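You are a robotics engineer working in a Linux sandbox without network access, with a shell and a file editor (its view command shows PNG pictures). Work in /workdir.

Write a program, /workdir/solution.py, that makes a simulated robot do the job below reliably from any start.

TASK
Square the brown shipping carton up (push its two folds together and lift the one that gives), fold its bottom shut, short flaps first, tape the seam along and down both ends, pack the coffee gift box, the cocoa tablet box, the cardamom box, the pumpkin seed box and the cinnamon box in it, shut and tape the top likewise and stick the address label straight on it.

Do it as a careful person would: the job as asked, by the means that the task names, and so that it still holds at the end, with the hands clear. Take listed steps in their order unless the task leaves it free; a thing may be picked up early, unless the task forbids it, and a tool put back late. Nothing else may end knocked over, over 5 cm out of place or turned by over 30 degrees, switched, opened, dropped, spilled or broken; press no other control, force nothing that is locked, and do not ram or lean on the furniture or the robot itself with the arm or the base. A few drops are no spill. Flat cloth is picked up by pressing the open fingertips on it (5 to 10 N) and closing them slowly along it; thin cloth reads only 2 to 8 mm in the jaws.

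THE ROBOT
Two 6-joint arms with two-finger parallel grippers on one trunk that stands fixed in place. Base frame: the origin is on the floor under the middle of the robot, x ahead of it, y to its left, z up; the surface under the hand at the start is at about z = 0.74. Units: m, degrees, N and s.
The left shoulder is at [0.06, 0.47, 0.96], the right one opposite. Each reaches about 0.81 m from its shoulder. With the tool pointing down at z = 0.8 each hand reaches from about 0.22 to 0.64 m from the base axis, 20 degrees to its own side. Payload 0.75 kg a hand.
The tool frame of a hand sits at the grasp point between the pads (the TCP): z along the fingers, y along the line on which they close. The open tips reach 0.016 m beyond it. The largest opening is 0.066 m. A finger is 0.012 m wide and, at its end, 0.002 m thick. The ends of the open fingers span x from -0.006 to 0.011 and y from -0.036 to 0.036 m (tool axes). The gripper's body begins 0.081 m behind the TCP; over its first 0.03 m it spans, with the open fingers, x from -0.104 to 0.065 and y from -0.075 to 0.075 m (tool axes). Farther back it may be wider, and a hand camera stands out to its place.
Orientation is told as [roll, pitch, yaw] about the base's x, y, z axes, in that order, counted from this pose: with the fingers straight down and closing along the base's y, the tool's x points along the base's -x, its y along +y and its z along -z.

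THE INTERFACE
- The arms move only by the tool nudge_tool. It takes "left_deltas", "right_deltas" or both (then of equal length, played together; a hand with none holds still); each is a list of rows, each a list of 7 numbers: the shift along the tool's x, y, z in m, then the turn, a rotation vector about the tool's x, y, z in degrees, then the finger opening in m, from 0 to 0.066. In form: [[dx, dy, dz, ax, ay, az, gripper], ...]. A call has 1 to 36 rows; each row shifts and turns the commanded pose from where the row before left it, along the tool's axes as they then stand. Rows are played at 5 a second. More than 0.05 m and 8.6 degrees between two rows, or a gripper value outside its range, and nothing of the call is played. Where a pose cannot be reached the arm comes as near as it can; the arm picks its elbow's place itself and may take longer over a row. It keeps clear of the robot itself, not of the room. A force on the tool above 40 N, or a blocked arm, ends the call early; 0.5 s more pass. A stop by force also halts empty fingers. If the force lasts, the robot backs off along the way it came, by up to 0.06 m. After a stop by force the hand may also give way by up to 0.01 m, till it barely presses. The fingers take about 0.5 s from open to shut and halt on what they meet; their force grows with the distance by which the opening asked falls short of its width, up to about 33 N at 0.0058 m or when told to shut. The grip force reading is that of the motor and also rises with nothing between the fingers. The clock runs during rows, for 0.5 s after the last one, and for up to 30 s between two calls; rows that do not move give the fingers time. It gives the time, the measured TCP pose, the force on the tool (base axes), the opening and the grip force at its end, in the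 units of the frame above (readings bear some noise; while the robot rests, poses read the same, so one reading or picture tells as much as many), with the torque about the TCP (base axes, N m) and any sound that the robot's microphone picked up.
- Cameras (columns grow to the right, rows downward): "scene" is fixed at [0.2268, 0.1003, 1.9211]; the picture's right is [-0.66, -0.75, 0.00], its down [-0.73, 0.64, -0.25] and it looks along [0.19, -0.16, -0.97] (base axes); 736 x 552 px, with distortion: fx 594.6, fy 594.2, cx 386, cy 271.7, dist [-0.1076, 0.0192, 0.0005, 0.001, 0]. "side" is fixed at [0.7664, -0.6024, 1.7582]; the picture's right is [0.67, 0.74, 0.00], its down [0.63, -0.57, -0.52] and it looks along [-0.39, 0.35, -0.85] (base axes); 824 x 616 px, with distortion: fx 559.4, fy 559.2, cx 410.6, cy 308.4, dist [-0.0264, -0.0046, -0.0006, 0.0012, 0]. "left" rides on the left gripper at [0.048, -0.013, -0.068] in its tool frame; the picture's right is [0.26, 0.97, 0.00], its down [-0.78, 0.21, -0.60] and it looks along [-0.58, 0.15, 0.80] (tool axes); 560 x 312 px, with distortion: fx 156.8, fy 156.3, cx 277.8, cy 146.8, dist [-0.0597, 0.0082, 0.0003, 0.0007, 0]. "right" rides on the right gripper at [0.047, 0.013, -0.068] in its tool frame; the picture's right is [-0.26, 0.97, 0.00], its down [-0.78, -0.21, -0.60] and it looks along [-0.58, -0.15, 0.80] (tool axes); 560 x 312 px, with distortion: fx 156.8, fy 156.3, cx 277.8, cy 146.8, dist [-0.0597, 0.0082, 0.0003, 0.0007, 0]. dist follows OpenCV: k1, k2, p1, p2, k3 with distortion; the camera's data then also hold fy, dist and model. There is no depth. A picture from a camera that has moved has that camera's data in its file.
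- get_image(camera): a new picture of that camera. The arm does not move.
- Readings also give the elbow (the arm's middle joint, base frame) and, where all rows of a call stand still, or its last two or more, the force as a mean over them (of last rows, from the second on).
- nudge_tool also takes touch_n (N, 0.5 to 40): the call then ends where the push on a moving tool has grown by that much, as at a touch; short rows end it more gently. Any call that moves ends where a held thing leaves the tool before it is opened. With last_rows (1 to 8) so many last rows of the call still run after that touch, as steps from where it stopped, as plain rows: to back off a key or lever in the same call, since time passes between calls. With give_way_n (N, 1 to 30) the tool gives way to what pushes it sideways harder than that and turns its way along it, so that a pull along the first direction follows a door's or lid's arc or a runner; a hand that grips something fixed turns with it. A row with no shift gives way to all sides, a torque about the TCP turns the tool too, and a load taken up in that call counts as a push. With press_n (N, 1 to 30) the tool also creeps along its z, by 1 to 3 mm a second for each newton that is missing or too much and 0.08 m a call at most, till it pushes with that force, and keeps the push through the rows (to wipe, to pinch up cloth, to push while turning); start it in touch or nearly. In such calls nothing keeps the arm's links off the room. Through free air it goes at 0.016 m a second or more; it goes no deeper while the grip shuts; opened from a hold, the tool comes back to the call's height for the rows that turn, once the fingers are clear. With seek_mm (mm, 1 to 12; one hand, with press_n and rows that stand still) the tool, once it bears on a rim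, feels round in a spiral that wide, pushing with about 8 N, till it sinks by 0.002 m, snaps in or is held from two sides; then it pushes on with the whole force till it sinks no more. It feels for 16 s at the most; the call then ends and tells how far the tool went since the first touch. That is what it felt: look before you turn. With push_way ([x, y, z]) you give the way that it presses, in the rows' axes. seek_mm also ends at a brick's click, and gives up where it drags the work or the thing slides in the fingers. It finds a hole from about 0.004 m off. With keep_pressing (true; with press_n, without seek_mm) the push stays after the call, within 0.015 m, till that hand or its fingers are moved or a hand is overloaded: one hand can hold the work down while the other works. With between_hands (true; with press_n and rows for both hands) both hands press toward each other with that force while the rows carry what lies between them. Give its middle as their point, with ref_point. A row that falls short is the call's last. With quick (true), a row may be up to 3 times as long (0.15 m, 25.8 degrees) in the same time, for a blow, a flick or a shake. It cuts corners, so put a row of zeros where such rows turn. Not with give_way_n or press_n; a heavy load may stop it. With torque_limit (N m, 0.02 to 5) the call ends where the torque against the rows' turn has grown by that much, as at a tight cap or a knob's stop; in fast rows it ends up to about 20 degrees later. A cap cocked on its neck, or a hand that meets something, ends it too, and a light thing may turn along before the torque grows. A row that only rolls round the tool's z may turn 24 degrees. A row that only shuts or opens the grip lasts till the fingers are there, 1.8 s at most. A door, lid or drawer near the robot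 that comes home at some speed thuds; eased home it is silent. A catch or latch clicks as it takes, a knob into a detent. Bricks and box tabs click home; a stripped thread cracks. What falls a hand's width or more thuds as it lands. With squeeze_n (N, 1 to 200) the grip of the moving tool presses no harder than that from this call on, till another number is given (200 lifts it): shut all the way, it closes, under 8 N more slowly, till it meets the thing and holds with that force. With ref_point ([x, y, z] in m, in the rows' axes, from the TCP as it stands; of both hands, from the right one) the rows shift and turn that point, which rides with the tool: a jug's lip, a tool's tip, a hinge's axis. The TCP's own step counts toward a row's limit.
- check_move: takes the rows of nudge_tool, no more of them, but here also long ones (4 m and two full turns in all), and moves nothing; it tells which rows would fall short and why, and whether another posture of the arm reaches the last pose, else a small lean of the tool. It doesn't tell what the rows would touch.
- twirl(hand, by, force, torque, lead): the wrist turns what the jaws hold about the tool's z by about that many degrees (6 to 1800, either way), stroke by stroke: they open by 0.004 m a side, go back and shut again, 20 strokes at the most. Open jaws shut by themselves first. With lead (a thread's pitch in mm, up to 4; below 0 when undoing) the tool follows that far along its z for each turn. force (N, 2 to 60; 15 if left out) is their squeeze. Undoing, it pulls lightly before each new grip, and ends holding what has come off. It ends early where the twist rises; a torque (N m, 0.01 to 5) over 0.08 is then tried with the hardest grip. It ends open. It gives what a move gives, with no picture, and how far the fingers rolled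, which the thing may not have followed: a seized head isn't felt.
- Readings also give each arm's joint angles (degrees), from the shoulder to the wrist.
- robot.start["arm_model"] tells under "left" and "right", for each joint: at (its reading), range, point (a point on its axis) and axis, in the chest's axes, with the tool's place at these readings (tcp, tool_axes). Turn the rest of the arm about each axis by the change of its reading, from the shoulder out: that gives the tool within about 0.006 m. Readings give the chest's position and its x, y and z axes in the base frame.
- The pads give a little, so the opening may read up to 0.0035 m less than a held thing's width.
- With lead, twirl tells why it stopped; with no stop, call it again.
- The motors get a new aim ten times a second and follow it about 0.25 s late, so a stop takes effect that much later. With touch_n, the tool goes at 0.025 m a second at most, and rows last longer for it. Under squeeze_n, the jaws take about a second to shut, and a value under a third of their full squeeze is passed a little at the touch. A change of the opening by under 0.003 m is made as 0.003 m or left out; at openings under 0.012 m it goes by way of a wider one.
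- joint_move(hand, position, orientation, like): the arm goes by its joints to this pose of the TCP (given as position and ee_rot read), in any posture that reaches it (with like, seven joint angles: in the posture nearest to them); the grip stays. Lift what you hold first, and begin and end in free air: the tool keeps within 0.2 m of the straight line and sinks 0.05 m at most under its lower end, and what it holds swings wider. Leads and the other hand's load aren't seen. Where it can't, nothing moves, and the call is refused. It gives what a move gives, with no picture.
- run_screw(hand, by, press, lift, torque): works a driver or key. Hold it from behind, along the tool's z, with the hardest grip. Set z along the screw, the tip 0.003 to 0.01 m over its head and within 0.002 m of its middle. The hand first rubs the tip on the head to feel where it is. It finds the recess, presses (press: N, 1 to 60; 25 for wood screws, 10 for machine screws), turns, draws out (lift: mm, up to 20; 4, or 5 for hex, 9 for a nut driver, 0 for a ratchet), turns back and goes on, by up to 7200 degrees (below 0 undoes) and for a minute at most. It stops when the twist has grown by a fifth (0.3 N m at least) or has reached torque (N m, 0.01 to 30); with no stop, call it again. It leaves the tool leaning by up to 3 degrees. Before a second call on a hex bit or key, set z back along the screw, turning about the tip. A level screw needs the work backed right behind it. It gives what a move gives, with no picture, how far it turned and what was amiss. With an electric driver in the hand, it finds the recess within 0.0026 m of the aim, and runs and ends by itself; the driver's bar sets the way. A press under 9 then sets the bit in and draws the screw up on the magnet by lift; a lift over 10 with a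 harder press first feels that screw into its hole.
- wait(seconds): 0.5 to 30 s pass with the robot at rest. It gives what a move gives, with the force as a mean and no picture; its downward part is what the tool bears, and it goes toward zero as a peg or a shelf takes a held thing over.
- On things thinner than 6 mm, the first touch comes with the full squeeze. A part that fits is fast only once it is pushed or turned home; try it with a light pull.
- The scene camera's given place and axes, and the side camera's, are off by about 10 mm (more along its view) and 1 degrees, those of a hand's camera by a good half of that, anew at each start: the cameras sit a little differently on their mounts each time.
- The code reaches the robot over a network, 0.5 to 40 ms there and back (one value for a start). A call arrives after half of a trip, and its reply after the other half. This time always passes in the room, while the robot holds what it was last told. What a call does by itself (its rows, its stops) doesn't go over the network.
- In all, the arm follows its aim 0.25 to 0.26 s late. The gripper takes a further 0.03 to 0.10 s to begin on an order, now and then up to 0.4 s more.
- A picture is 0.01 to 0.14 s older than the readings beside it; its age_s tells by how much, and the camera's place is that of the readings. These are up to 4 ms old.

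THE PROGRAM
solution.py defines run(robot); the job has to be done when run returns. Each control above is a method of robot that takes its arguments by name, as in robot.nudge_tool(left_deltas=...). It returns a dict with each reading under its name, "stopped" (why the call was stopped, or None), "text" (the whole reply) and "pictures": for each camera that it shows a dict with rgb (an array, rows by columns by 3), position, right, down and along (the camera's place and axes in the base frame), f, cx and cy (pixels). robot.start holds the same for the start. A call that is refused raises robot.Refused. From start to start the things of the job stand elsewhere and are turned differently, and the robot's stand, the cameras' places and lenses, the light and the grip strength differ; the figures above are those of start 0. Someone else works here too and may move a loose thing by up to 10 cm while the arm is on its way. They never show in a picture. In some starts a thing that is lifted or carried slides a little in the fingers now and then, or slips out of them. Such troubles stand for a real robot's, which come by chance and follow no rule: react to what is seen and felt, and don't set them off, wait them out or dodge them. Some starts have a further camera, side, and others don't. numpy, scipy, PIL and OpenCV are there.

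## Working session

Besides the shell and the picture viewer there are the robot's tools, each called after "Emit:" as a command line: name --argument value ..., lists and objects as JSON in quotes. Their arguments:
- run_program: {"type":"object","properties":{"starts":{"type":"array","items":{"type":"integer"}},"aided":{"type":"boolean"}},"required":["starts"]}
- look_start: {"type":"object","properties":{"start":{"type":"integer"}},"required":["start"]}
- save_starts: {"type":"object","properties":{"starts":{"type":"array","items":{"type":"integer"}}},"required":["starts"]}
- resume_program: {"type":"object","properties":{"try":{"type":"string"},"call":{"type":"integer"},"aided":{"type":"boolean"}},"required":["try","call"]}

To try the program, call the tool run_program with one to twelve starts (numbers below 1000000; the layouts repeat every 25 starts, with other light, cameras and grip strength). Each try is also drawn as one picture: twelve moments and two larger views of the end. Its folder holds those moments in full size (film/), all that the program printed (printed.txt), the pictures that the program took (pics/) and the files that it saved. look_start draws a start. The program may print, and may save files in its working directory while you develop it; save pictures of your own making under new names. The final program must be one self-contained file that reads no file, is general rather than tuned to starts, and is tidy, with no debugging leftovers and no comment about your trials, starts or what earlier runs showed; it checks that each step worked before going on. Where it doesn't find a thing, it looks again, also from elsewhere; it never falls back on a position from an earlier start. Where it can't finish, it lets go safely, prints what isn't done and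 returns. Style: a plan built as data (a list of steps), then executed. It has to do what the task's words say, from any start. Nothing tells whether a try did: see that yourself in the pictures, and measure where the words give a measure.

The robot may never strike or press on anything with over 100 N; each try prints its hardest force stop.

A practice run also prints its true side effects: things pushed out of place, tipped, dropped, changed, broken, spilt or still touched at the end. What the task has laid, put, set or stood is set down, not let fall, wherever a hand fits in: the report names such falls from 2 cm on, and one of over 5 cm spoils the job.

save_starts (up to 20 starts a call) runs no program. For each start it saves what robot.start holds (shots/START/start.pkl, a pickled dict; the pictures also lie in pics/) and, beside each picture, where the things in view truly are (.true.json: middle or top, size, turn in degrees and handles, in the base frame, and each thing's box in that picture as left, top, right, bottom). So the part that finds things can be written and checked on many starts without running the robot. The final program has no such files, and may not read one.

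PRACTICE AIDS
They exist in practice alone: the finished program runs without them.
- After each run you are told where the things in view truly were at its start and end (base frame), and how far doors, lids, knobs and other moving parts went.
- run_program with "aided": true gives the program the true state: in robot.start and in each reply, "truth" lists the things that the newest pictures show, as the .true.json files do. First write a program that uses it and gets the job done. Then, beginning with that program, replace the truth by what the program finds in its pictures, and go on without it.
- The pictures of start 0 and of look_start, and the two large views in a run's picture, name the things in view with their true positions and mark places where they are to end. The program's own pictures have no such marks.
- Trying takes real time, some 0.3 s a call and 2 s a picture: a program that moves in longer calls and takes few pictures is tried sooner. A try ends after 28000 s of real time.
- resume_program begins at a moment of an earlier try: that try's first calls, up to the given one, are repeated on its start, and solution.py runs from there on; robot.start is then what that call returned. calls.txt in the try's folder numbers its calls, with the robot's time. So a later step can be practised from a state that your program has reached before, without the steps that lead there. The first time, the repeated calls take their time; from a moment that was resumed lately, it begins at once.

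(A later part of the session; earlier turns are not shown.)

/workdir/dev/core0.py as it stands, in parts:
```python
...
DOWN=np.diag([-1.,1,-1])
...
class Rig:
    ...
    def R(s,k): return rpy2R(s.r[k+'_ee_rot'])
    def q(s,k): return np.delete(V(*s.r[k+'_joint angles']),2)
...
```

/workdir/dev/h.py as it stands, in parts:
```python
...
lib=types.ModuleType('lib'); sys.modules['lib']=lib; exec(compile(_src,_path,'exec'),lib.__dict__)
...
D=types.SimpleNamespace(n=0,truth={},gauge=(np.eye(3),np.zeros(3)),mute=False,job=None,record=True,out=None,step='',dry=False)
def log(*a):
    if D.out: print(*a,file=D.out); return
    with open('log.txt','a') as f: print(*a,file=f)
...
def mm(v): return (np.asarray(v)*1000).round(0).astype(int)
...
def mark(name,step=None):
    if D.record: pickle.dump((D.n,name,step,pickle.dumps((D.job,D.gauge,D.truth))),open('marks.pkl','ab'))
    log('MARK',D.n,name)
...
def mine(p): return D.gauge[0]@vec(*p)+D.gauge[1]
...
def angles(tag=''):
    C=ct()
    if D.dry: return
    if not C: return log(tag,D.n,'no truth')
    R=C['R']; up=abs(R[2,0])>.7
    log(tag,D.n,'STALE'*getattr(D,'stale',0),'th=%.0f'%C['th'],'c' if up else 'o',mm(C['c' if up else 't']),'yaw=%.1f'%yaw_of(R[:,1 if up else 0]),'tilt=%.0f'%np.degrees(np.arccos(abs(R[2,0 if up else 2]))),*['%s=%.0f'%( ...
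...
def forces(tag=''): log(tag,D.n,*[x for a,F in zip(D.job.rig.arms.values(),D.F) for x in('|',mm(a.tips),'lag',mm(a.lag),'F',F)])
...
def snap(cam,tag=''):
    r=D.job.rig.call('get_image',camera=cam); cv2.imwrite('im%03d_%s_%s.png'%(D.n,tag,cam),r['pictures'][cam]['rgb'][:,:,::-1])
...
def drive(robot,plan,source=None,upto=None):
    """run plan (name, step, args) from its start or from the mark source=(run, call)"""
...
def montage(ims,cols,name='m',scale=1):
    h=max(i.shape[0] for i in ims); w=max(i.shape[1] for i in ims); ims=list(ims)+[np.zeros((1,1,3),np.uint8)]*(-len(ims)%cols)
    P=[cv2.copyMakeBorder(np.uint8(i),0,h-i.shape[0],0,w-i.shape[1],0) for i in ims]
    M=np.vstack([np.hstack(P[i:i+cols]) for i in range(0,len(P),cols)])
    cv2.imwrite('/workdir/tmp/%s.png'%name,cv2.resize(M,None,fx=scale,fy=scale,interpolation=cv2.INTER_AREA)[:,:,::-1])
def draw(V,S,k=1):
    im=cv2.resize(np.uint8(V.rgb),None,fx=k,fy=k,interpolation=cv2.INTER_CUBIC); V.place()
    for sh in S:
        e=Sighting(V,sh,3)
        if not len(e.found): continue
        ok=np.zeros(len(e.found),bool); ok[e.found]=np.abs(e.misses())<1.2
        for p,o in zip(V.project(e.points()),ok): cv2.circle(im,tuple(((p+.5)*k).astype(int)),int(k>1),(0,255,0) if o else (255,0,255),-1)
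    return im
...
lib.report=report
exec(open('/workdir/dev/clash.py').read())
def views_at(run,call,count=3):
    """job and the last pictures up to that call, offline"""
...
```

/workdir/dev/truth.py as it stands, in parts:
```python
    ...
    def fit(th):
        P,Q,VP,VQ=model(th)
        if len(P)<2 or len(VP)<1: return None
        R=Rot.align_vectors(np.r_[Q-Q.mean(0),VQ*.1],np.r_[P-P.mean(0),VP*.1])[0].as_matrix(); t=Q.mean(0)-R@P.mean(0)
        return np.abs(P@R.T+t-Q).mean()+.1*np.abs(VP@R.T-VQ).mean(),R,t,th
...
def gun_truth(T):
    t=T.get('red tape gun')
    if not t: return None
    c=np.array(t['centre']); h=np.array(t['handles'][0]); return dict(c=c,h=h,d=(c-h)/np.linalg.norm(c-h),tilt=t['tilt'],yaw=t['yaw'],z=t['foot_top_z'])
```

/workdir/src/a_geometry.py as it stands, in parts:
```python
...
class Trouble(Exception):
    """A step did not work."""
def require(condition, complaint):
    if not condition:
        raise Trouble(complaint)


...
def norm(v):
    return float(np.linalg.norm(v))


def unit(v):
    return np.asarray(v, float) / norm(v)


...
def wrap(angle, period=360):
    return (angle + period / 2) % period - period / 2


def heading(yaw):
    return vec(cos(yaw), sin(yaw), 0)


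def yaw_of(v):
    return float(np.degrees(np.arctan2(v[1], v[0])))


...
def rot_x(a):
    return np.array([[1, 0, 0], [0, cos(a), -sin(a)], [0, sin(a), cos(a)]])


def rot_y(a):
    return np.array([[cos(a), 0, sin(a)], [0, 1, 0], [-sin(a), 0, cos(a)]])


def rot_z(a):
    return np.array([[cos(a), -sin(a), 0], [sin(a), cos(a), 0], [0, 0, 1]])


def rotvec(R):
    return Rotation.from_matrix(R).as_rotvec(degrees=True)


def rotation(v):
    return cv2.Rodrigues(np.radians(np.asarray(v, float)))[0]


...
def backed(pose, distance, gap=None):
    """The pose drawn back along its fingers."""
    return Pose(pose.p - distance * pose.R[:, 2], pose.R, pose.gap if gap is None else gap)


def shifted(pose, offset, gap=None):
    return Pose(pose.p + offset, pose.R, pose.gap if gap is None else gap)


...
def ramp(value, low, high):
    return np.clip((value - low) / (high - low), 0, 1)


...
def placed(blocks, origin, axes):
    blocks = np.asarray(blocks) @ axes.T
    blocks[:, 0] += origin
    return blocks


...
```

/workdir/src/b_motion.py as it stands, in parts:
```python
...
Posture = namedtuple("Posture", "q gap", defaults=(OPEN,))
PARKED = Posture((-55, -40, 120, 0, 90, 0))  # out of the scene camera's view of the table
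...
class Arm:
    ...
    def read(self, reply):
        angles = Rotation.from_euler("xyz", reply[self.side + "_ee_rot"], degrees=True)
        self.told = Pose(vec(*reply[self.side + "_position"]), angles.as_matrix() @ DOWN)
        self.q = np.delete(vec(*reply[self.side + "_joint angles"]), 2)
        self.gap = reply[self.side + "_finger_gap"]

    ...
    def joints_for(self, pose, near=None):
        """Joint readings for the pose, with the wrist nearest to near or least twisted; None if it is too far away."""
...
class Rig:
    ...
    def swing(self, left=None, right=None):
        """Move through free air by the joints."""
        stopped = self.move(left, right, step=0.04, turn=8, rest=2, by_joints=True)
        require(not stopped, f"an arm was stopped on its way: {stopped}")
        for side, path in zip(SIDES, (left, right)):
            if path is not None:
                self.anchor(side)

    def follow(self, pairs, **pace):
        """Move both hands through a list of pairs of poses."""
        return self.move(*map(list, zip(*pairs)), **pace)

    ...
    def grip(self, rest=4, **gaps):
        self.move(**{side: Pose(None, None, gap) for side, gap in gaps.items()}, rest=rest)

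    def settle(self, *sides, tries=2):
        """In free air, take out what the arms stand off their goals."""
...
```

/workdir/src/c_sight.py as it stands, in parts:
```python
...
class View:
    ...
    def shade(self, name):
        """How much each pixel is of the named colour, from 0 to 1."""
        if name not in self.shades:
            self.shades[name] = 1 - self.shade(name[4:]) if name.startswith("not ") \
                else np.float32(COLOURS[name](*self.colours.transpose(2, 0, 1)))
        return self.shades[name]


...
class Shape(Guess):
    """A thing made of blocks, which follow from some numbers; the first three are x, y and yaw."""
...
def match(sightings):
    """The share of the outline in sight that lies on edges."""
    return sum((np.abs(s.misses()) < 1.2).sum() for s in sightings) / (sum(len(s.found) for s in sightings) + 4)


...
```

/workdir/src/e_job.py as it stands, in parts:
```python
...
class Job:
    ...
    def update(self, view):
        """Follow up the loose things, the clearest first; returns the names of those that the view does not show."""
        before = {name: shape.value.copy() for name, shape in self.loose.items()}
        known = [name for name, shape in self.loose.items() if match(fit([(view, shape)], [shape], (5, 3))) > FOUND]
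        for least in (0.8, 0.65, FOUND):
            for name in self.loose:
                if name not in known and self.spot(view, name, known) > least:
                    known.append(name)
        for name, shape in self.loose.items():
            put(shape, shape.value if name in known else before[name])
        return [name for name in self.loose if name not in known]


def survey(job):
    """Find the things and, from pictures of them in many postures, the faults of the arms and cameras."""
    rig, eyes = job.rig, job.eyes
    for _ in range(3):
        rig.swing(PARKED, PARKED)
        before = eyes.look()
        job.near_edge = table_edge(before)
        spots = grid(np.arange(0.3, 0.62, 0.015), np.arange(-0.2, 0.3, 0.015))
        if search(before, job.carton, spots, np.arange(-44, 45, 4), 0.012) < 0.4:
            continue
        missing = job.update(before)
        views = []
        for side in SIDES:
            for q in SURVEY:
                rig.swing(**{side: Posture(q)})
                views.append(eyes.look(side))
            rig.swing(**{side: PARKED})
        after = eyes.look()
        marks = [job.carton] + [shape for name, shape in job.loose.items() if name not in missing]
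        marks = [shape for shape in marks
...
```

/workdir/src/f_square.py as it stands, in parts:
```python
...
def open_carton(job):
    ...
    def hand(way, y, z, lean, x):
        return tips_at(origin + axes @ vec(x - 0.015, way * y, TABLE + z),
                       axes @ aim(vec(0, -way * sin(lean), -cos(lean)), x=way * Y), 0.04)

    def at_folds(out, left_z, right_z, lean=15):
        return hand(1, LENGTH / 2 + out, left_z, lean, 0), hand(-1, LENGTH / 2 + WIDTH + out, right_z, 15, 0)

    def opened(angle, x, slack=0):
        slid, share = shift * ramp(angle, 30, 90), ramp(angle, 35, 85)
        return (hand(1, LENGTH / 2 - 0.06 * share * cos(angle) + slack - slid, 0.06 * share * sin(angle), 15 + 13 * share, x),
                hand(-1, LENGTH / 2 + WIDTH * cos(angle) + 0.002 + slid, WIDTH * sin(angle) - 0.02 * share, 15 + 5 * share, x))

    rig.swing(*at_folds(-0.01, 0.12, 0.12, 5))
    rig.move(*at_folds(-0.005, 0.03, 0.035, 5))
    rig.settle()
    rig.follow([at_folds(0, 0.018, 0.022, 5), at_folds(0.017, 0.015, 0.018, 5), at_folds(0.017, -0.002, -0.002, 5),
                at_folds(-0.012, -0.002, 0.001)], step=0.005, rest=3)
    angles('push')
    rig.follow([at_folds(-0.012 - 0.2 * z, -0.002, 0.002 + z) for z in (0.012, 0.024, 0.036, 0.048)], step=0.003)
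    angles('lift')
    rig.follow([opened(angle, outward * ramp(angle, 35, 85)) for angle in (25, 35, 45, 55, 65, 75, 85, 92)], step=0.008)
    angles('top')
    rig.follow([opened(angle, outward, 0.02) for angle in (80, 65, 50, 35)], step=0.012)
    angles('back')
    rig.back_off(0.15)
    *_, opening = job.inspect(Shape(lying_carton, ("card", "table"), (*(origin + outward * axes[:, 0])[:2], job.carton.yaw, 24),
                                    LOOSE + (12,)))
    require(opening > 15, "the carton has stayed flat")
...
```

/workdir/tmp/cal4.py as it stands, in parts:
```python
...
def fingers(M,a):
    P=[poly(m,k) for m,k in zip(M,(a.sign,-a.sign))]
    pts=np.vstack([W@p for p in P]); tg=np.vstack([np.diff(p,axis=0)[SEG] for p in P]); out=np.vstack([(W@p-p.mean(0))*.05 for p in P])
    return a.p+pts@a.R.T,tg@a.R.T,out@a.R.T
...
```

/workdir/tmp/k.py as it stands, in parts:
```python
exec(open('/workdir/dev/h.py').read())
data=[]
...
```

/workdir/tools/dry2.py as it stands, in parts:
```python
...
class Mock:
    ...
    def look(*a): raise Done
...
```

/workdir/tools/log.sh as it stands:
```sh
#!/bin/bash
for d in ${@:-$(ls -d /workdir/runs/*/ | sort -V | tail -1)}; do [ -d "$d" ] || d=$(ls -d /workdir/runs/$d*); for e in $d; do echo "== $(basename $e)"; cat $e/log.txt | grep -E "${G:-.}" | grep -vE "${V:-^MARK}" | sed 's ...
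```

View /workdir/tmp/m.png

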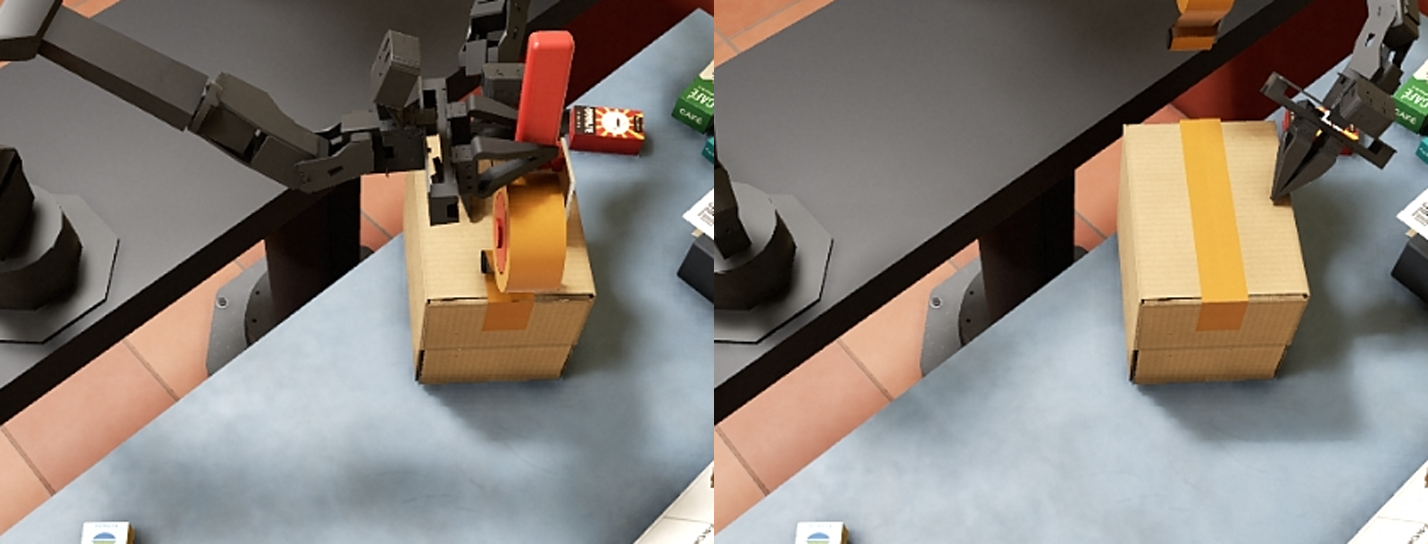

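```bash
cd /workdir && python - <<'E'
import re
p='src/f_square.py'; s=open(p).read()
old=s[s.index("    def at_folds(out, left_z"):s.index("    def opened(")]
new='''    def at_folds(left_out, left_z, right_out, right_z, lean=15):
        return hand(1, LENGTH / 2 + left_out, left_z, lean, 0), hand(-1, LENGTH / 2 + WIDTH + right_out, right_z, lean, 0)

'''
s=s.replace(old,new)
old=s[s.index("    rig.swing(*at_folds(-0.01"):s.index("    angles('lift')")]
new='''    rig.swing(*at_folds(-0.01, 0.12, -0.01, 0.12, 5))
    rig.move(*at_folds(-0.005, 0.03, -0.005, 0.035, 5))
    rig.settle()
    rig.follow([at_folds(0, 0.018, 0, 0.022, 5), at_folds(0.017, 0.015, 0.017, 0.018, 5), at_folds(0.017, -0.001, 0.017, -0.002, 5),
                at_folds(-0.002, 0, -0.009, 0.001)], step=0.005, rest=3)
    forces('push')
    rig.follow([at_folds(-0.002, 0.002, -push, z) for push, z in ((0.02, 0.014), (0.03, 0.026), (0.037, 0.038), (0.042, 0.05))], step=0.003)
    forces('lift')
'''
s=s.replace(old,new)
open(p,'w').write(s)

p='src/e_job.py'; s=open(p).read()
s=s.replace('''        return [name for name in self.loose if name not in known]

''','''        return [name for name in self.loose if name not in known]

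    def hover_over(self, name, arm, grasp, height):
        """Bring the hand over a loose thing, wherever it has been put meanwhile; returns the pose in which to take it."""
        shape, move = self.loose[name], partial(self.rig.swing_one, arm)
        for _ in range(5):
            aimed, before = grasp(shape), shape.value.copy()
            move([backed(aimed, 0.12), backed(aimed, height)])
            self.rig.settle(arm.side)
            view = self.eyes.look(arm.side)
            sightings = fit([(view, shape)], [shape], (14, 7, 3))
            seen(self, name, view, sightings)
            if match(sightings) < 0.4:
                put(shape, before)
                move([backed(aimed, 0.12), PARKED])
                self.update(self.eyes.look())
            elif norm(grasp(shape).p - aimed.p) < 0.015:
                put(shape, shape.value)
                return grasp(shape)
        raise Trouble(f"the {name} is not to be found")

''')
open(p,'w').write(s)

p='src/b_motion.py'; s=open(p).read()
s=s.replace('''    def follow(self, pairs''','''    def swing_one(self, arm, path):
        self.swing(**{arm.side: path})

    def follow(self, pairs''')
open(p,'w').write(s)

p='dev/h.py'; s=open(p).read()
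s=s.replace("exec(open('/workdir/dev/clash.py').read())",'''def seen(job,name,view,sightings):
    sh=job.loose[name]; t=D.truth.get(name) or D.truth.get('red '+name); e=''
    if t: p=mine(t['handles'][0] if 'gun' in name else t['centre']); e='err %s %.1f'%(mm(sh.value[:2]-p[:2]),wrap(sh.yaw-t['yaw']-(0 if 'gun' in name else 90)-yaw_of(D.gauge[0][:,0]),180))
    log('  over',D.n,name[:4],mm(sh.value[:2]),'%.0f'%sh.yaw,e,'match %.2f'%match(sightings))
    if D.record: cv2.imwrite('fit%03d.jpg'%D.n,draw(view,[sh],2)[:,:,::-1])
lib.seen=seen
def truegun():
    """roller and axes of the gun in the right hand"""
    t=gun_truth(D.truth)
    if not t or D.dry: return None,None
    d=D.gauge[0]@t['d']; z=-D.job.rig.right.pose.R[:,2]; z=unit(z-d*(d@z)); G=np.c_[d,np.cross(z,d),z]@rot_z(-10.2)
    return mine(t['h'])+G@vec(.23,-.028,0),G
def inhand(tag=''):
    r,G=truegun(); a=D.job.rig.right; P=a.pose
    if r is not None: log(tag,D.n,'roller in hand',mm((r-P.p)@P.R),'turn',rotvec(P.R.T@G@DOWN@rot_z(180)).round(1),'gap',a.gap,'lag',mm(a.lag),a.q.round(0).astype(int))
lib.inhand=inhand
exec(open('/workdir/dev/clash.py').read())''',1)
open(p,'w').write(s)
E
cat > src/h_tape.py <<'E'


# --------------------------------------------------------------------------- the tape gun

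GRIP = Pose(vec(0.045, 0, 0), DOWN @ rot_z(180))  # the tool on the gun's handle
ROLLER, ROLLER_RADIUS = vec(0.23, -0.028, 0), 0.02
HANGING_HIGH, HANGING_LOW = Posture((20, 0, 65, 0, 25, 0), 0), Posture((20, 0, 118, 0, -28, 0), 0)


def on_gun(arm, gun):
    """The pose in which to take the lying gun, as near to its direction as the wrist rolls."""
    point = gun.centre + GRIP.p[0] * heading(gun.yaw) + (GUN_LEVEL - 0.002) * Z
    return Pose(point, rot_z(min(gun.yaw, yaw_of(point - arm.shoulder) - 11)) @ GRIP.R, 0.055)


def rolling_up(arm, grasp):
    """Poses that stand the gun up on its roller, since held level it would twist out of the fingers."""
    yaw, foot, poses, pitch = yaw_of(grasp.R[:, 0]), vec(0.193, -0.036, -0.029), [], 0
    for roll, least in ((0, 12), (6, 24), (16, 34), (30, 42), (45, 48), (60, 52), (75, 56), (90, 60)):
        for pitch in range(max(pitch, least), 90):
            axes = rot_z(yaw) @ rot_y(pitch) @ rot_x(roll)
            drawn = foot[0] * (1 - cos(pitch)) + (grasp.p[0] - 0.4) * ramp(roll, 0, 30)
            pose = Pose(grasp.p + (rot_z(yaw) - axes) @ foot - drawn * heading(yaw), axes @ GRIP.R, 0)
            if -173 < arm.joints_for(pose, vec(0, 0, 0, 45, 90, -170))[5] < 0:
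                break
        poses.append(pose)
    return poses


def with_roller_at(point, yaw, pitch, slip=(0,) * 6):
    """The tool's pose with the roller at the point and the handle rising from it toward yaw."""
    axes = rot_z(yaw + 180) @ rot_x(90) @ rot_z(-pitch)
    return Pose(point - axes @ (ROLLER - GRIP.p + slip[:3]), axes @ rotation(slip[3:]).T @ GRIP.R, 0)


def take_gun(job):
    rig, arm = job.rig, job.rig.right
    grasp = job.hover_over("tape gun", arm, partial(on_gun, arm), 0.07)
    rig.move(right=backed(grasp, 0.033), step=0.012)
    rig.move(right=grasp, step=0.008)
    rig.settle("right")
    rig.grip(right=0)
    inhand('shut')
    require(0.017 < arm.gap < 0.025, "the gun's handle is not between the fingers")
    job.gun_pose = grasp
    rising = rolling_up(arm, grasp)
    rig.move(right=rising, step=0.012, turn=4)
    inhand('rolled')
    rig.move(right=shifted(rising[-1], 0.07 * Z))
    rig.settle("right")
    inhand('up')
    rig.move(right=with_roller_at(vec(0.48, -0.4, 1), 165, 75), step=0.02, turn=5)
    rig.move(right=[HANGING_HIGH, HANGING_LOW], step=0.02, turn=5, by_joints=True)
    rig.settle("right")
    inhand('low')
E
cat > solution.py <<'E'
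exec(open('/workdir/dev/h.py').read())
def t(job):
    rig,site=job.rig,job.site
    for c in ('scene','left','right'): snap(c,'a')
    rig.move(right=with_roller_at(site.at(-.18,0,.10),site.yaw,85),step=.015); rig.settle('right'); inhand('near'); angles()
    mark('near','x')
    for c in ('scene','left','right'): snap(c,'b')
    rig.move(right=with_roller_at(site.at(-.17,0,.01),site.yaw,85),step=.015); rig.settle('right'); inhand('near')
    for c in ('scene','left','right'): snap(c,'c')
def run(robot):
    drive(robot,[('take',take_gun),('t',t)],('065_start4',115))
E
cat tools/dry.py | head -40
```

```text
"""kinematic dry run of solution.py (world frozen): catches reach errors"""
import warnings; warnings.simplefilter('ignore')
import sys,os,runpy,pickle,glob,shutil; sys.path.insert(0,'/workdir/dev')
from core0 import *
class Mock:
    class Refused(Exception): pass
    def __init__(s): s.load(pickle.load(open('/workdir/shots/%s/start.pkl'%(sys.argv[1] if len(sys.argv)>1 else 0),'rb'))); s.start['truth']=json.load(open('/workdir/shots/%s/pics/000_side.true.json'%(sys.argv[1] if len(sys.argv)>1 else 0)))['things']
    def load(s,r,cmd=None):
        s.start=s.r=dict(r); s.c={k:[V(*r[k+'_position']),rpy2R(r[k+'_ee_rot'])] if cmd is None else list(cmd[k][:2]) for k in SG}
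    def dry(s,run,call,D):
        c=[d for d in D if d[1].get('n',0)<=call and 'truth' in d[1]]
        if c: s.load(c[-1][1],c[-1][0] if 'arms' not in c[-1][0] else {k:v['sent'] for k,v in c[-1][0]['arms'].items()})
        else:
            P,T,r=pickle.load(open(os.environ['IM'],'rb')); r['truth']=list(T.values()); s.load(r,[d for d in D if d[1]['time_s']<=r['time_s']+.05][-1][0])
    def out(s,**k):
        r=dict(s.r,stopped=None,text='',**k)
        for k in SG:
            q=ik(k,*s.c[k],np.delete(V(*s.r[k+'_joint angles']),2))
            r[k+'_position']=list(s.c[k][0]); r[k+'_ee_rot']=list(R2rpy(s.c[k][1]))
            if q is not None: r[k+'_joint angles']=list(np.insert(q,2,0))
        s.r=r; return r
    def nudge_tool(s,**kw):
        for k in SG:
            for d in kw.get(k+'_deltas',[]):
                assert np.linalg.norm(d[:3])<=.05 and np.linalg.norm(d[3:6])<=8.6,d
                p,R=s.c[k]; s.c[k]=[p+R@V(*d[:3]),R@vr(d[3:6])]; s.out()
        return s.out()
    def joint_move(s,hand,position,orientation,like=None):
        s.c[hand]=[V(*position),rpy2R(orientation)]
        if like is not None: s.r[hand+'_joint angles']=like
        return s.out()
    def get_image(s,camera): return s.out(pictures={camera:{'rgb':np.zeros((4,4,3),np.uint8)}})
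    def wait(s,seconds): return s.out()
shutil.rmtree('/workdir/tmp/dry',ignore_errors=True); os.makedirs('/workdir/tmp/dry'); os.chdir('/workdir/tmp/dry')
try: runpy.run_path('/workdir/solution.py')['run'](Mock()); print('dry ok')
except Exception as e:
    import traceback; print([ (f.lineno,f.name) for f in traceback.extract_tb(e.__traceback__)[1:]],repr(e))
os.system("grep -E 'warn|DRY' log.txt | cut -c1-160 | head -%s"%os.environ.get('N',12))
```

Emit:
resume_program --try "065_start4" --call 115 --aided true

```text
start 4: the program ran to its end; ended at 300 s after 29 calls; force stops 2, the hardest at 57 N; side effects: enc carton back bottom is still touched; enc carton front bottom is still touched; enc gun is still touched; enc gun does not stay where it was left; picture: runs/067_start4/film.png
truly, at the start (base frame, m): coffee gift box middle [0.336, 0.305, 0.76], turned -80.0 degrees; brown shipping carton inside top [0.326, 0.098, 0.828], turned -66.0 degrees; cocoa tablet box middle [0.325, 0.413, 0.758], turned -176.0 degrees; cardamom box middle [0.34, 0.523, 0.755], turned 69.0 degrees; pumpkin seed box middle [0.53, -0.422, 0.756], turned -112.0 degrees; cinnamon box middle [0.395, -0.424, 0.754], turned -87.0 degrees; address label middle [0.6, 0.354, 0.815], turned -110.0 degrees; brown shipping carton left top flap middle [0.435, 0.185, 0.749], turned to 0.0 degrees (shut 90.0, open 0.0); brown shipping carton left wall middle [0.353, 0.148, 0.749], turned to 2.0 degrees (shut 90.0, open 0.0); brown shipping carton front top flap middle [0.453, 0.154, 0.742], turned to 0.0 degrees (shut 90.0, open 0.0); brown shipping carton left bottom flap middle [0.271, 0.112, 0.749], turned to 0.0 degrees (shut 90.0, open 0.0); brown shipping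 carton back bottom flap middle [0.35, -0.077, 0.752], turned to 0.0 degrees (shut 90.0, open 0.0); brown shipping carton right bottom flap middle [0.367, -0.108, 0.745], turned to -0.0 degrees (shut 90.0, open 0.0); brown shipping carton front bottom flap middle [0.281, 0.078, 0.742], turned to 0.0 degrees (shut 90.0, open 0.0); brown shipping carton back wall middle [0.436, -0.039, 0.752], turned to 178.0 degrees (shut 90.0, open 0.0); label feeder middle [0.624, 0.345, 0.777], turned -110.0 degrees
truly, at the end (base frame, m): brown shipping carton middle [0.38, -0.116, 0.876], turned -24.0 degrees; coffee gift box middle [0.336, 0.305, 0.76], turned -80.0 degrees; brown shipping carton inside top [0.414, -0.037, 0.921], turned -24.0 degrees; cocoa tablet box middle [0.325, 0.413, 0.758], turned -176.0 degrees; cardamom box middle [0.34, 0.523, 0.755], turned 69.0 degrees; pumpkin seed box middle [0.53, -0.422, 0.756], turned -112.0 degrees; cinnamon box middle [0.395, -0.424, 0.754], turned -87.0 degrees; address label middle [0.6, 0.354, 0.815], turned -110.0 degrees; brown shipping carton back bottom flap middle [0.426, 0.006, 0.927], turned to 90.3 degrees (shut 90.0, open 0.0); brown shipping carton front bottom flap middle [0.397, -0.077, 0.927], turned to 90.3 degrees (shut 90.0, open 0.0); red tape gun middle [0.604, -0.111, 1.035], turned 15.0 degrees; brown shipping carton right bottom flap middle [0.483, -0.069, 0.921], turned to 92.3 degrees (shut 90.0, open 0.0); brown shipping carton left bottom flap middle [0.34, -0.003, 0.922], turned to 92.1 degrees (shut 90.0, open 0.0); brown shipping carton back wall middle [0.443, 0.045, 0.876], turned to 87.9 degrees (shut 90.0, open 0.0); brown shipping carton right wall middle [0.523, -0.084, 0.876], turned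 to 92.1 degrees (shut 90.0, open 0.0); brown shipping carton left wall middle [0.3, 0.013, 0.876], turned to 92.1 degrees (shut 90.0, open 0.0)
truly, parts that move: brown shipping carton left top flap turns from 90 (shut) to 0 (open) degrees: 0 at the start, -1.4 to 0 on the way, -1.3 at the end; brown shipping carton left wall turns from 90 (shut) to 0 (open) degrees: 2 at the start, 2 to 135 on the way, 92.1 at the end; brown shipping carton front top flap turns from 90 (shut) to 0 (open) degrees: 0 at the start, -1.3 to 4.5 on the way, 3.8 at the end; brown shipping carton left bottom flap turns from 90 (shut) to 0 (open) degrees: 0 at the start, -1.7 to 172 on the way, 92.1 at the end; brown shipping carton back bottom flap turns from 90 (shut) to 0 (open) degrees: 0 at the start, -6.6 to 90.3 on the way, 90.3 at the end; brown shipping carton right bottom flap turns from 90 (shut) to 0 (open) degrees: -0 at the start, -0.3 to 172 on the way, 92.3 at the end; brown shipping carton front bottom flap turns from 90 (shut) to 0 (open) degrees: 0 at the start, -1 to 90.3 on the way, 90.3 at the end; brown shipping carton back wall turns from 90 (shut) to 0 (open) degrees: 178 at the start, 45 to 178 on the way, 87.9 at the end
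```

```bash
cd /workdir && tools/log.sh
```

```text
== 067_start4
 over 119 tape [368 -262] 349 err [5 -1] -0.6 match 0.82
shut 123 roller in hand [182 24 -4] turn [0. 0.2 -1.7] gap 0.022 lag [-1 -1 -2] [29 30 108 0 44 -170]
rolled 124 roller in hand [178 21 -10] turn [0.5 2.7 -1.5] gap 0.022 lag [1 1 0] [-6 43 93 72 108 -170]
up 126 roller in hand [177 23 -10] turn [0.5 2.6 -1. ] gap 0.0217 lag [0 0 0] [-6 34 93 75 111 -160]
low 131 roller in hand [177 27 9] turn [-0.6 -3.4 0. ] gap 0.0217 lag [0 -1 1] [20 0 118 0 -28 0]
done 0s 131 th=92 c [415 -34 876] yaw=156.8 bb=90 fb=90 lb=92 rb=92 lag [7 -6 30] [0 -1 1]
near 136 roller in hand [176 27 10] turn [-0.7 -4.1 -0.2] gap 0.0217 lag [0 1 -1] [21 28 67 -84 -44 76]
 136 th=92 c [415 -34 876] yaw=156.8 bb=90 fb=90 lb=92 rb=92 lag [7 -6 30] [0 1 -1]
near 141 roller in hand [177 25 10] turn [-0.7 -3.6 -0.6] gap 0.0217 lag [0 -1 0] [22 32 80 -70 -48 55]
done 0s 144 th=92 c [415 -34 876] yaw=156.8 bb=90 fb=90 lb=92 rb=92 lag [7 -6 30] [0 -1 0]
```

```bash
cd /workdir && python - <<'E'
import cv2,glob,numpy as np
F=sorted(glob.glob('runs/067_start4/im*png'))
I=[cv2.imread(f) for f in F]
I=[i[130:442,100:660] if i.shape[1]>600 else i for i in I]
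cv2.imwrite('tmp/m.png',np.vstack([np.hstack(I[k:k+3]) for k in (0,3,6)]))
E
```

```text
(no output)
```

View /workdir/tmp/m.png

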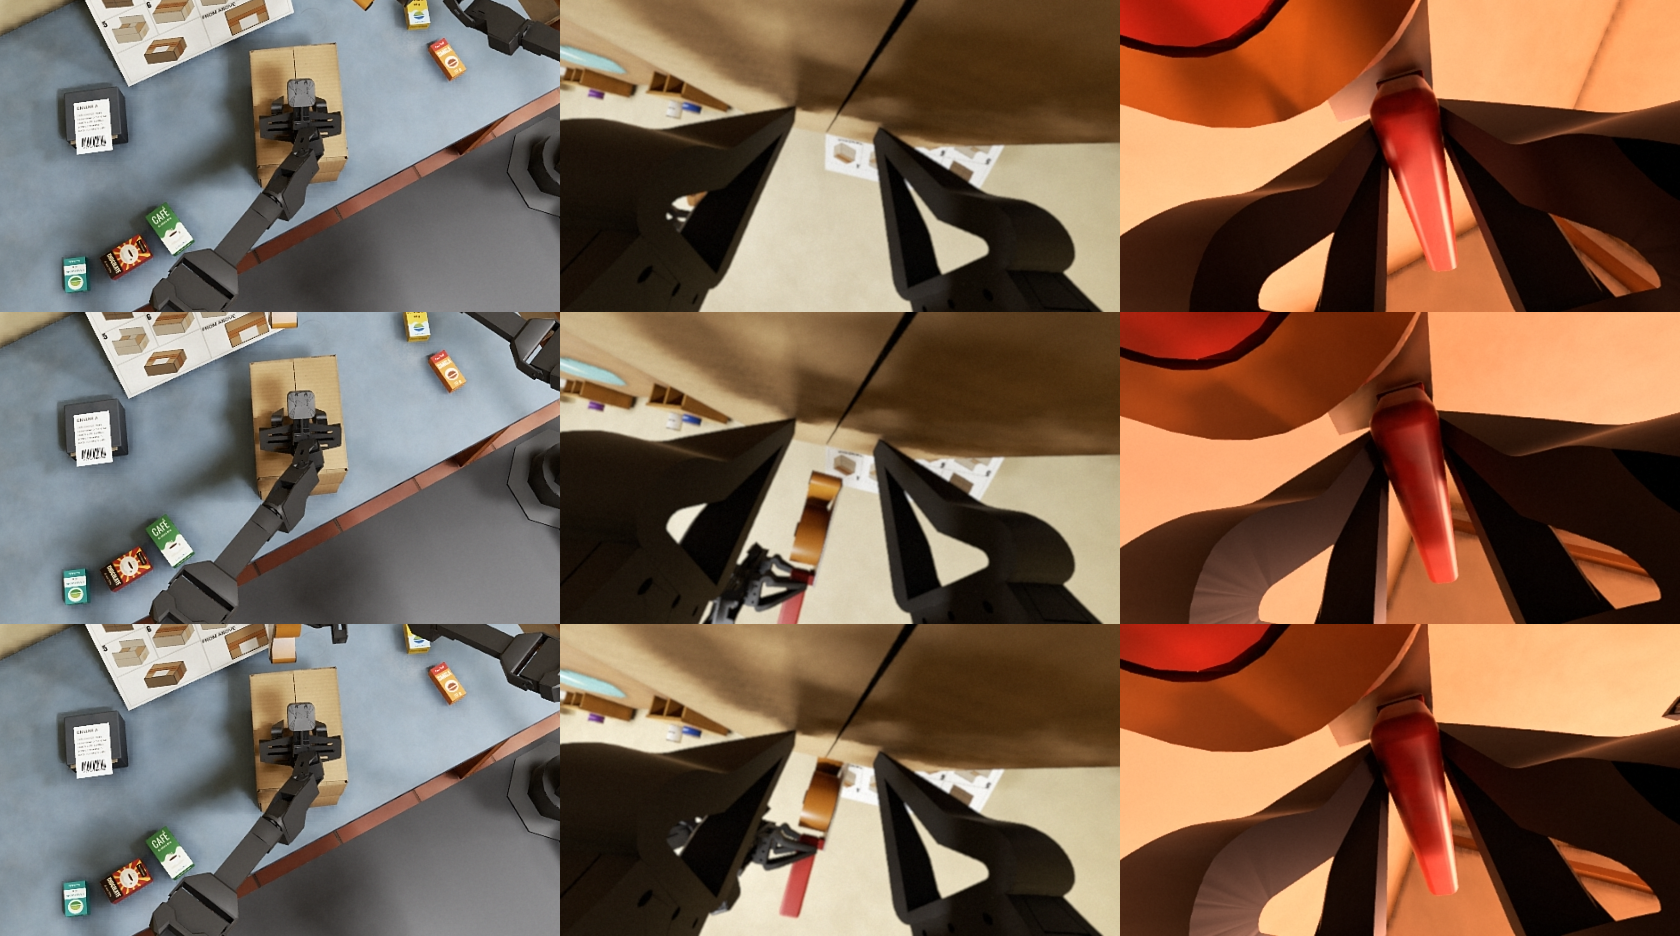

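```bash
cd /workdir && cat > tmp/g1.py <<'E'
exec(open('/workdir/dev/h.py').read())
def held(tool,*slip):
    axes=tool.R@GRIP.R.T@rotation(slip[3:]); return placed(GUN_REDS,tool.p+axes@(vec(*slip[:3])-GRIP.p),axes)
ims=[]
for call in (134,139,144):
    job,V=views_at('067',call); tool=job.rig.right.pose; inhand()
    for use in ([2],[1,2],[0,1,2]):
        sh=Shape(partial(held,tool),('red','not red'),(0,)*6,(.006,.002,.004,1,5,2))
        S=fit([(V[k],sh) for k in use],[sh],(24,12,5,3)); v=sh.value
        axes=tool.R@GRIP.R.T@rotation(v[3:]); r=tool.p+axes@(v[:3]-GRIP.p+ROLLER)
        print(use,mm(v[:3]),v[3:].round(1),'roller',mm((r-tool.p)@tool.R),[('%.2f'%match([s]),len(s.found)) for s in S])
    if call==139: ims=[draw(V[2],[sh],1.5),np.dstack([cv2.resize(V[2].shade('red')*255,None,fx=1.5,fy=1.5)]*3),draw(V[1],[sh],1.5),draw(V[0],[sh],1.5)[:468,200:1040]]
montage(ims,2)
E
python tmp/g1.py
```

```text
 131 roller in hand [178  26   9] turn [-0.6 -3.5 -0.1] gap 0.0217 lag [ 0 -1  1] [ 20   0 118   0 -28   0]
[2] [-2 -4 -3] [ 0.1  1.1 -0.8] roller [183  34   7] [('0.48', 25)]
[1, 2] [-2 -4 -3] [ 0.1  1.1 -0.8] roller [183  34   7] [('0.00', 0), ('0.48', 25)]
[0, 1, 2] [-1 -4  0] [0.4 4.3 0.2] roller [183  31  14] [('0.36', 18), ('0.00', 0), ('0.52', 21)]
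 136 roller in hand [176  27  10] turn [-0.7 -4.1 -0.2] gap 0.0217 lag [ 0  1 -1] [ 21  28  67 -84 -44  76]
[2] [-2  2 -3] [-0.   1.1 -0.3] roller [183  27   7] [('0.57', 31)]
[1, 2] [-1  2  0] [-0.4  4.7 -0.4] roller [183  27  15] [('0.02', 320), ('0.45', 29)]
[0, 1, 2] [-1  0  0] [0.2 5.  0.4] roller [184  26  16] [('0.38', 12), ('0.03', 273), ('0.52', 27)]
 136 roller in hand [177  25  10] turn [-0.7 -3.6 -0.6] gap 0.0217 lag [ -9   3 -90] [ 22  32  80 -70 -48  55]
[2] [-2  1 -3] [-0.1 -2.1 -1.7] roller [182  33  -4] [('0.56', 32)]
[1, 2] [0 1 0] [0.4 5.8 1.1] roller [184  24  19] [('0.05', 352), ('0.45', 27)]
[0, 1, 2] [0 0 0] [0.3 5.2 0.7] roller [184  25  17] [('0.27', 7), ('0.06', 335), ('0.48', 27)]
```

View /workdir/tmp/m.png

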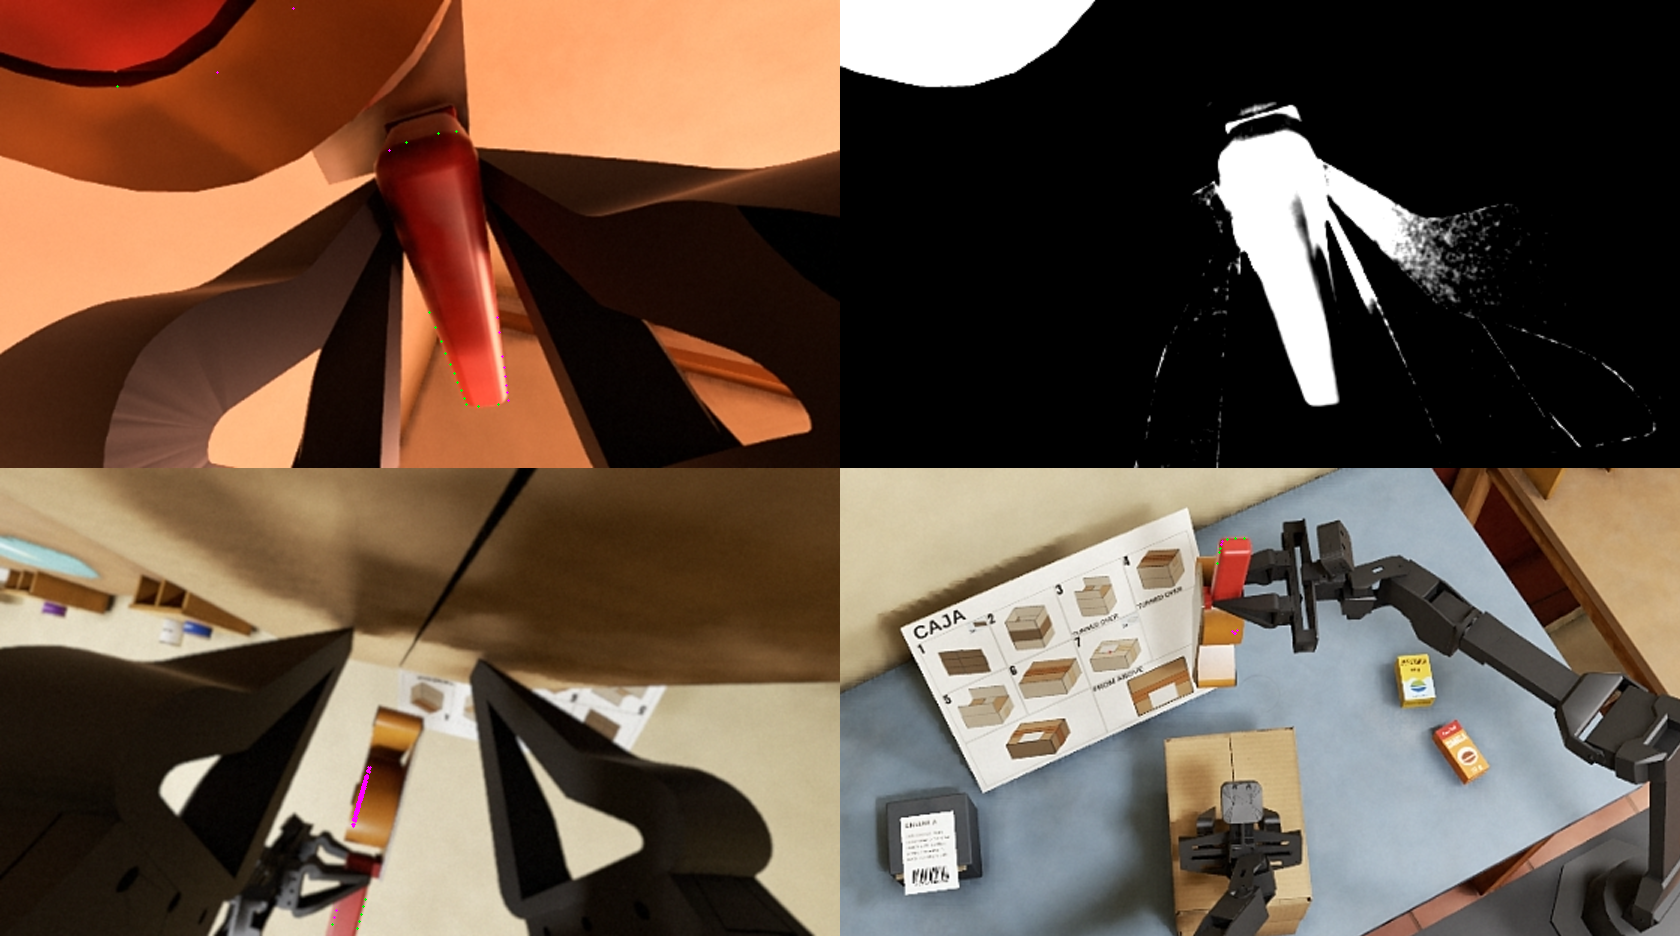

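```bash
cd /workdir && cat > tmp/g2.py <<'E'
exec(open('/workdir/dev/h.py').read())
job,V=views_at('067',139)
def rb(v): return np.dstack([np.clip((v.colours[...,0]-v.colours[...,1])*100,0,255)]*3)
def up(i,k): return cv2.resize(np.uint8(i),None,fx=k,fy=k,interpolation=cv2.INTER_CUBIC)
L,S=V[1],V[0]
for v,pts in ((L,[(262,180),(258,210),(245,225),(255,240),(270,165),(400,60),(300,250),(180,40)]),(S,[(382,105),(382,140),(380,122),(370,180),(420,200)])):
    for x,y in pts: print((x,y),v.rgb[y,x],v.colours[y,x].round(2))
job,H=views_at('067',119,1)
montage([up(L.rgb[140:312,170:370],3),up(rb(L)[140:312,170:370],3),up(S.rgb[30:200,300:500],3),up(rb(S)[30:200,300:500],3),up(H[0].rgb,1.07),up(H[0].rgb[:170,150:350],3)],3)
E
python tmp/g2.py
```

```text
(262, 180) [195. 133.  44.] [ 0.45 -1.07 -0.06]
(258, 210) [80. 33.  4.] [ 0.84 -1.28 -1.2 ]
(245, 225) [157.  93.  29.] [ 0.59 -1.07 -0.35]
(255, 240) [191. 138.  75.] [ 0.4  -0.64  0.1 ]
(270, 165) [97. 51. 17.] [ 0.62 -0.81 -0.72]
(400, 60) [69. 42. 15.] [ 0.52 -0.88 -1.02]
(300, 250) [214. 204. 178.] [ 0.14 -0.21  0.53]
(180, 40) [139. 105.  67.] [ 0.35 -0.48 -0.12]
(382, 105) [190. 123.  42.] [ 0.5  -1.04 -0.36]
(382, 140) [241. 211. 167.] [ 0.23 -0.31  0.25]
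(380, 122) [229. 221. 215.] [ 0.13 -0.09  0.38]
(370, 180) [193. 167. 123.] [ 0.22 -0.33  0.08]
(420, 200) [200. 172. 123.] [ 0.23 -0.37  0.1 ]
```

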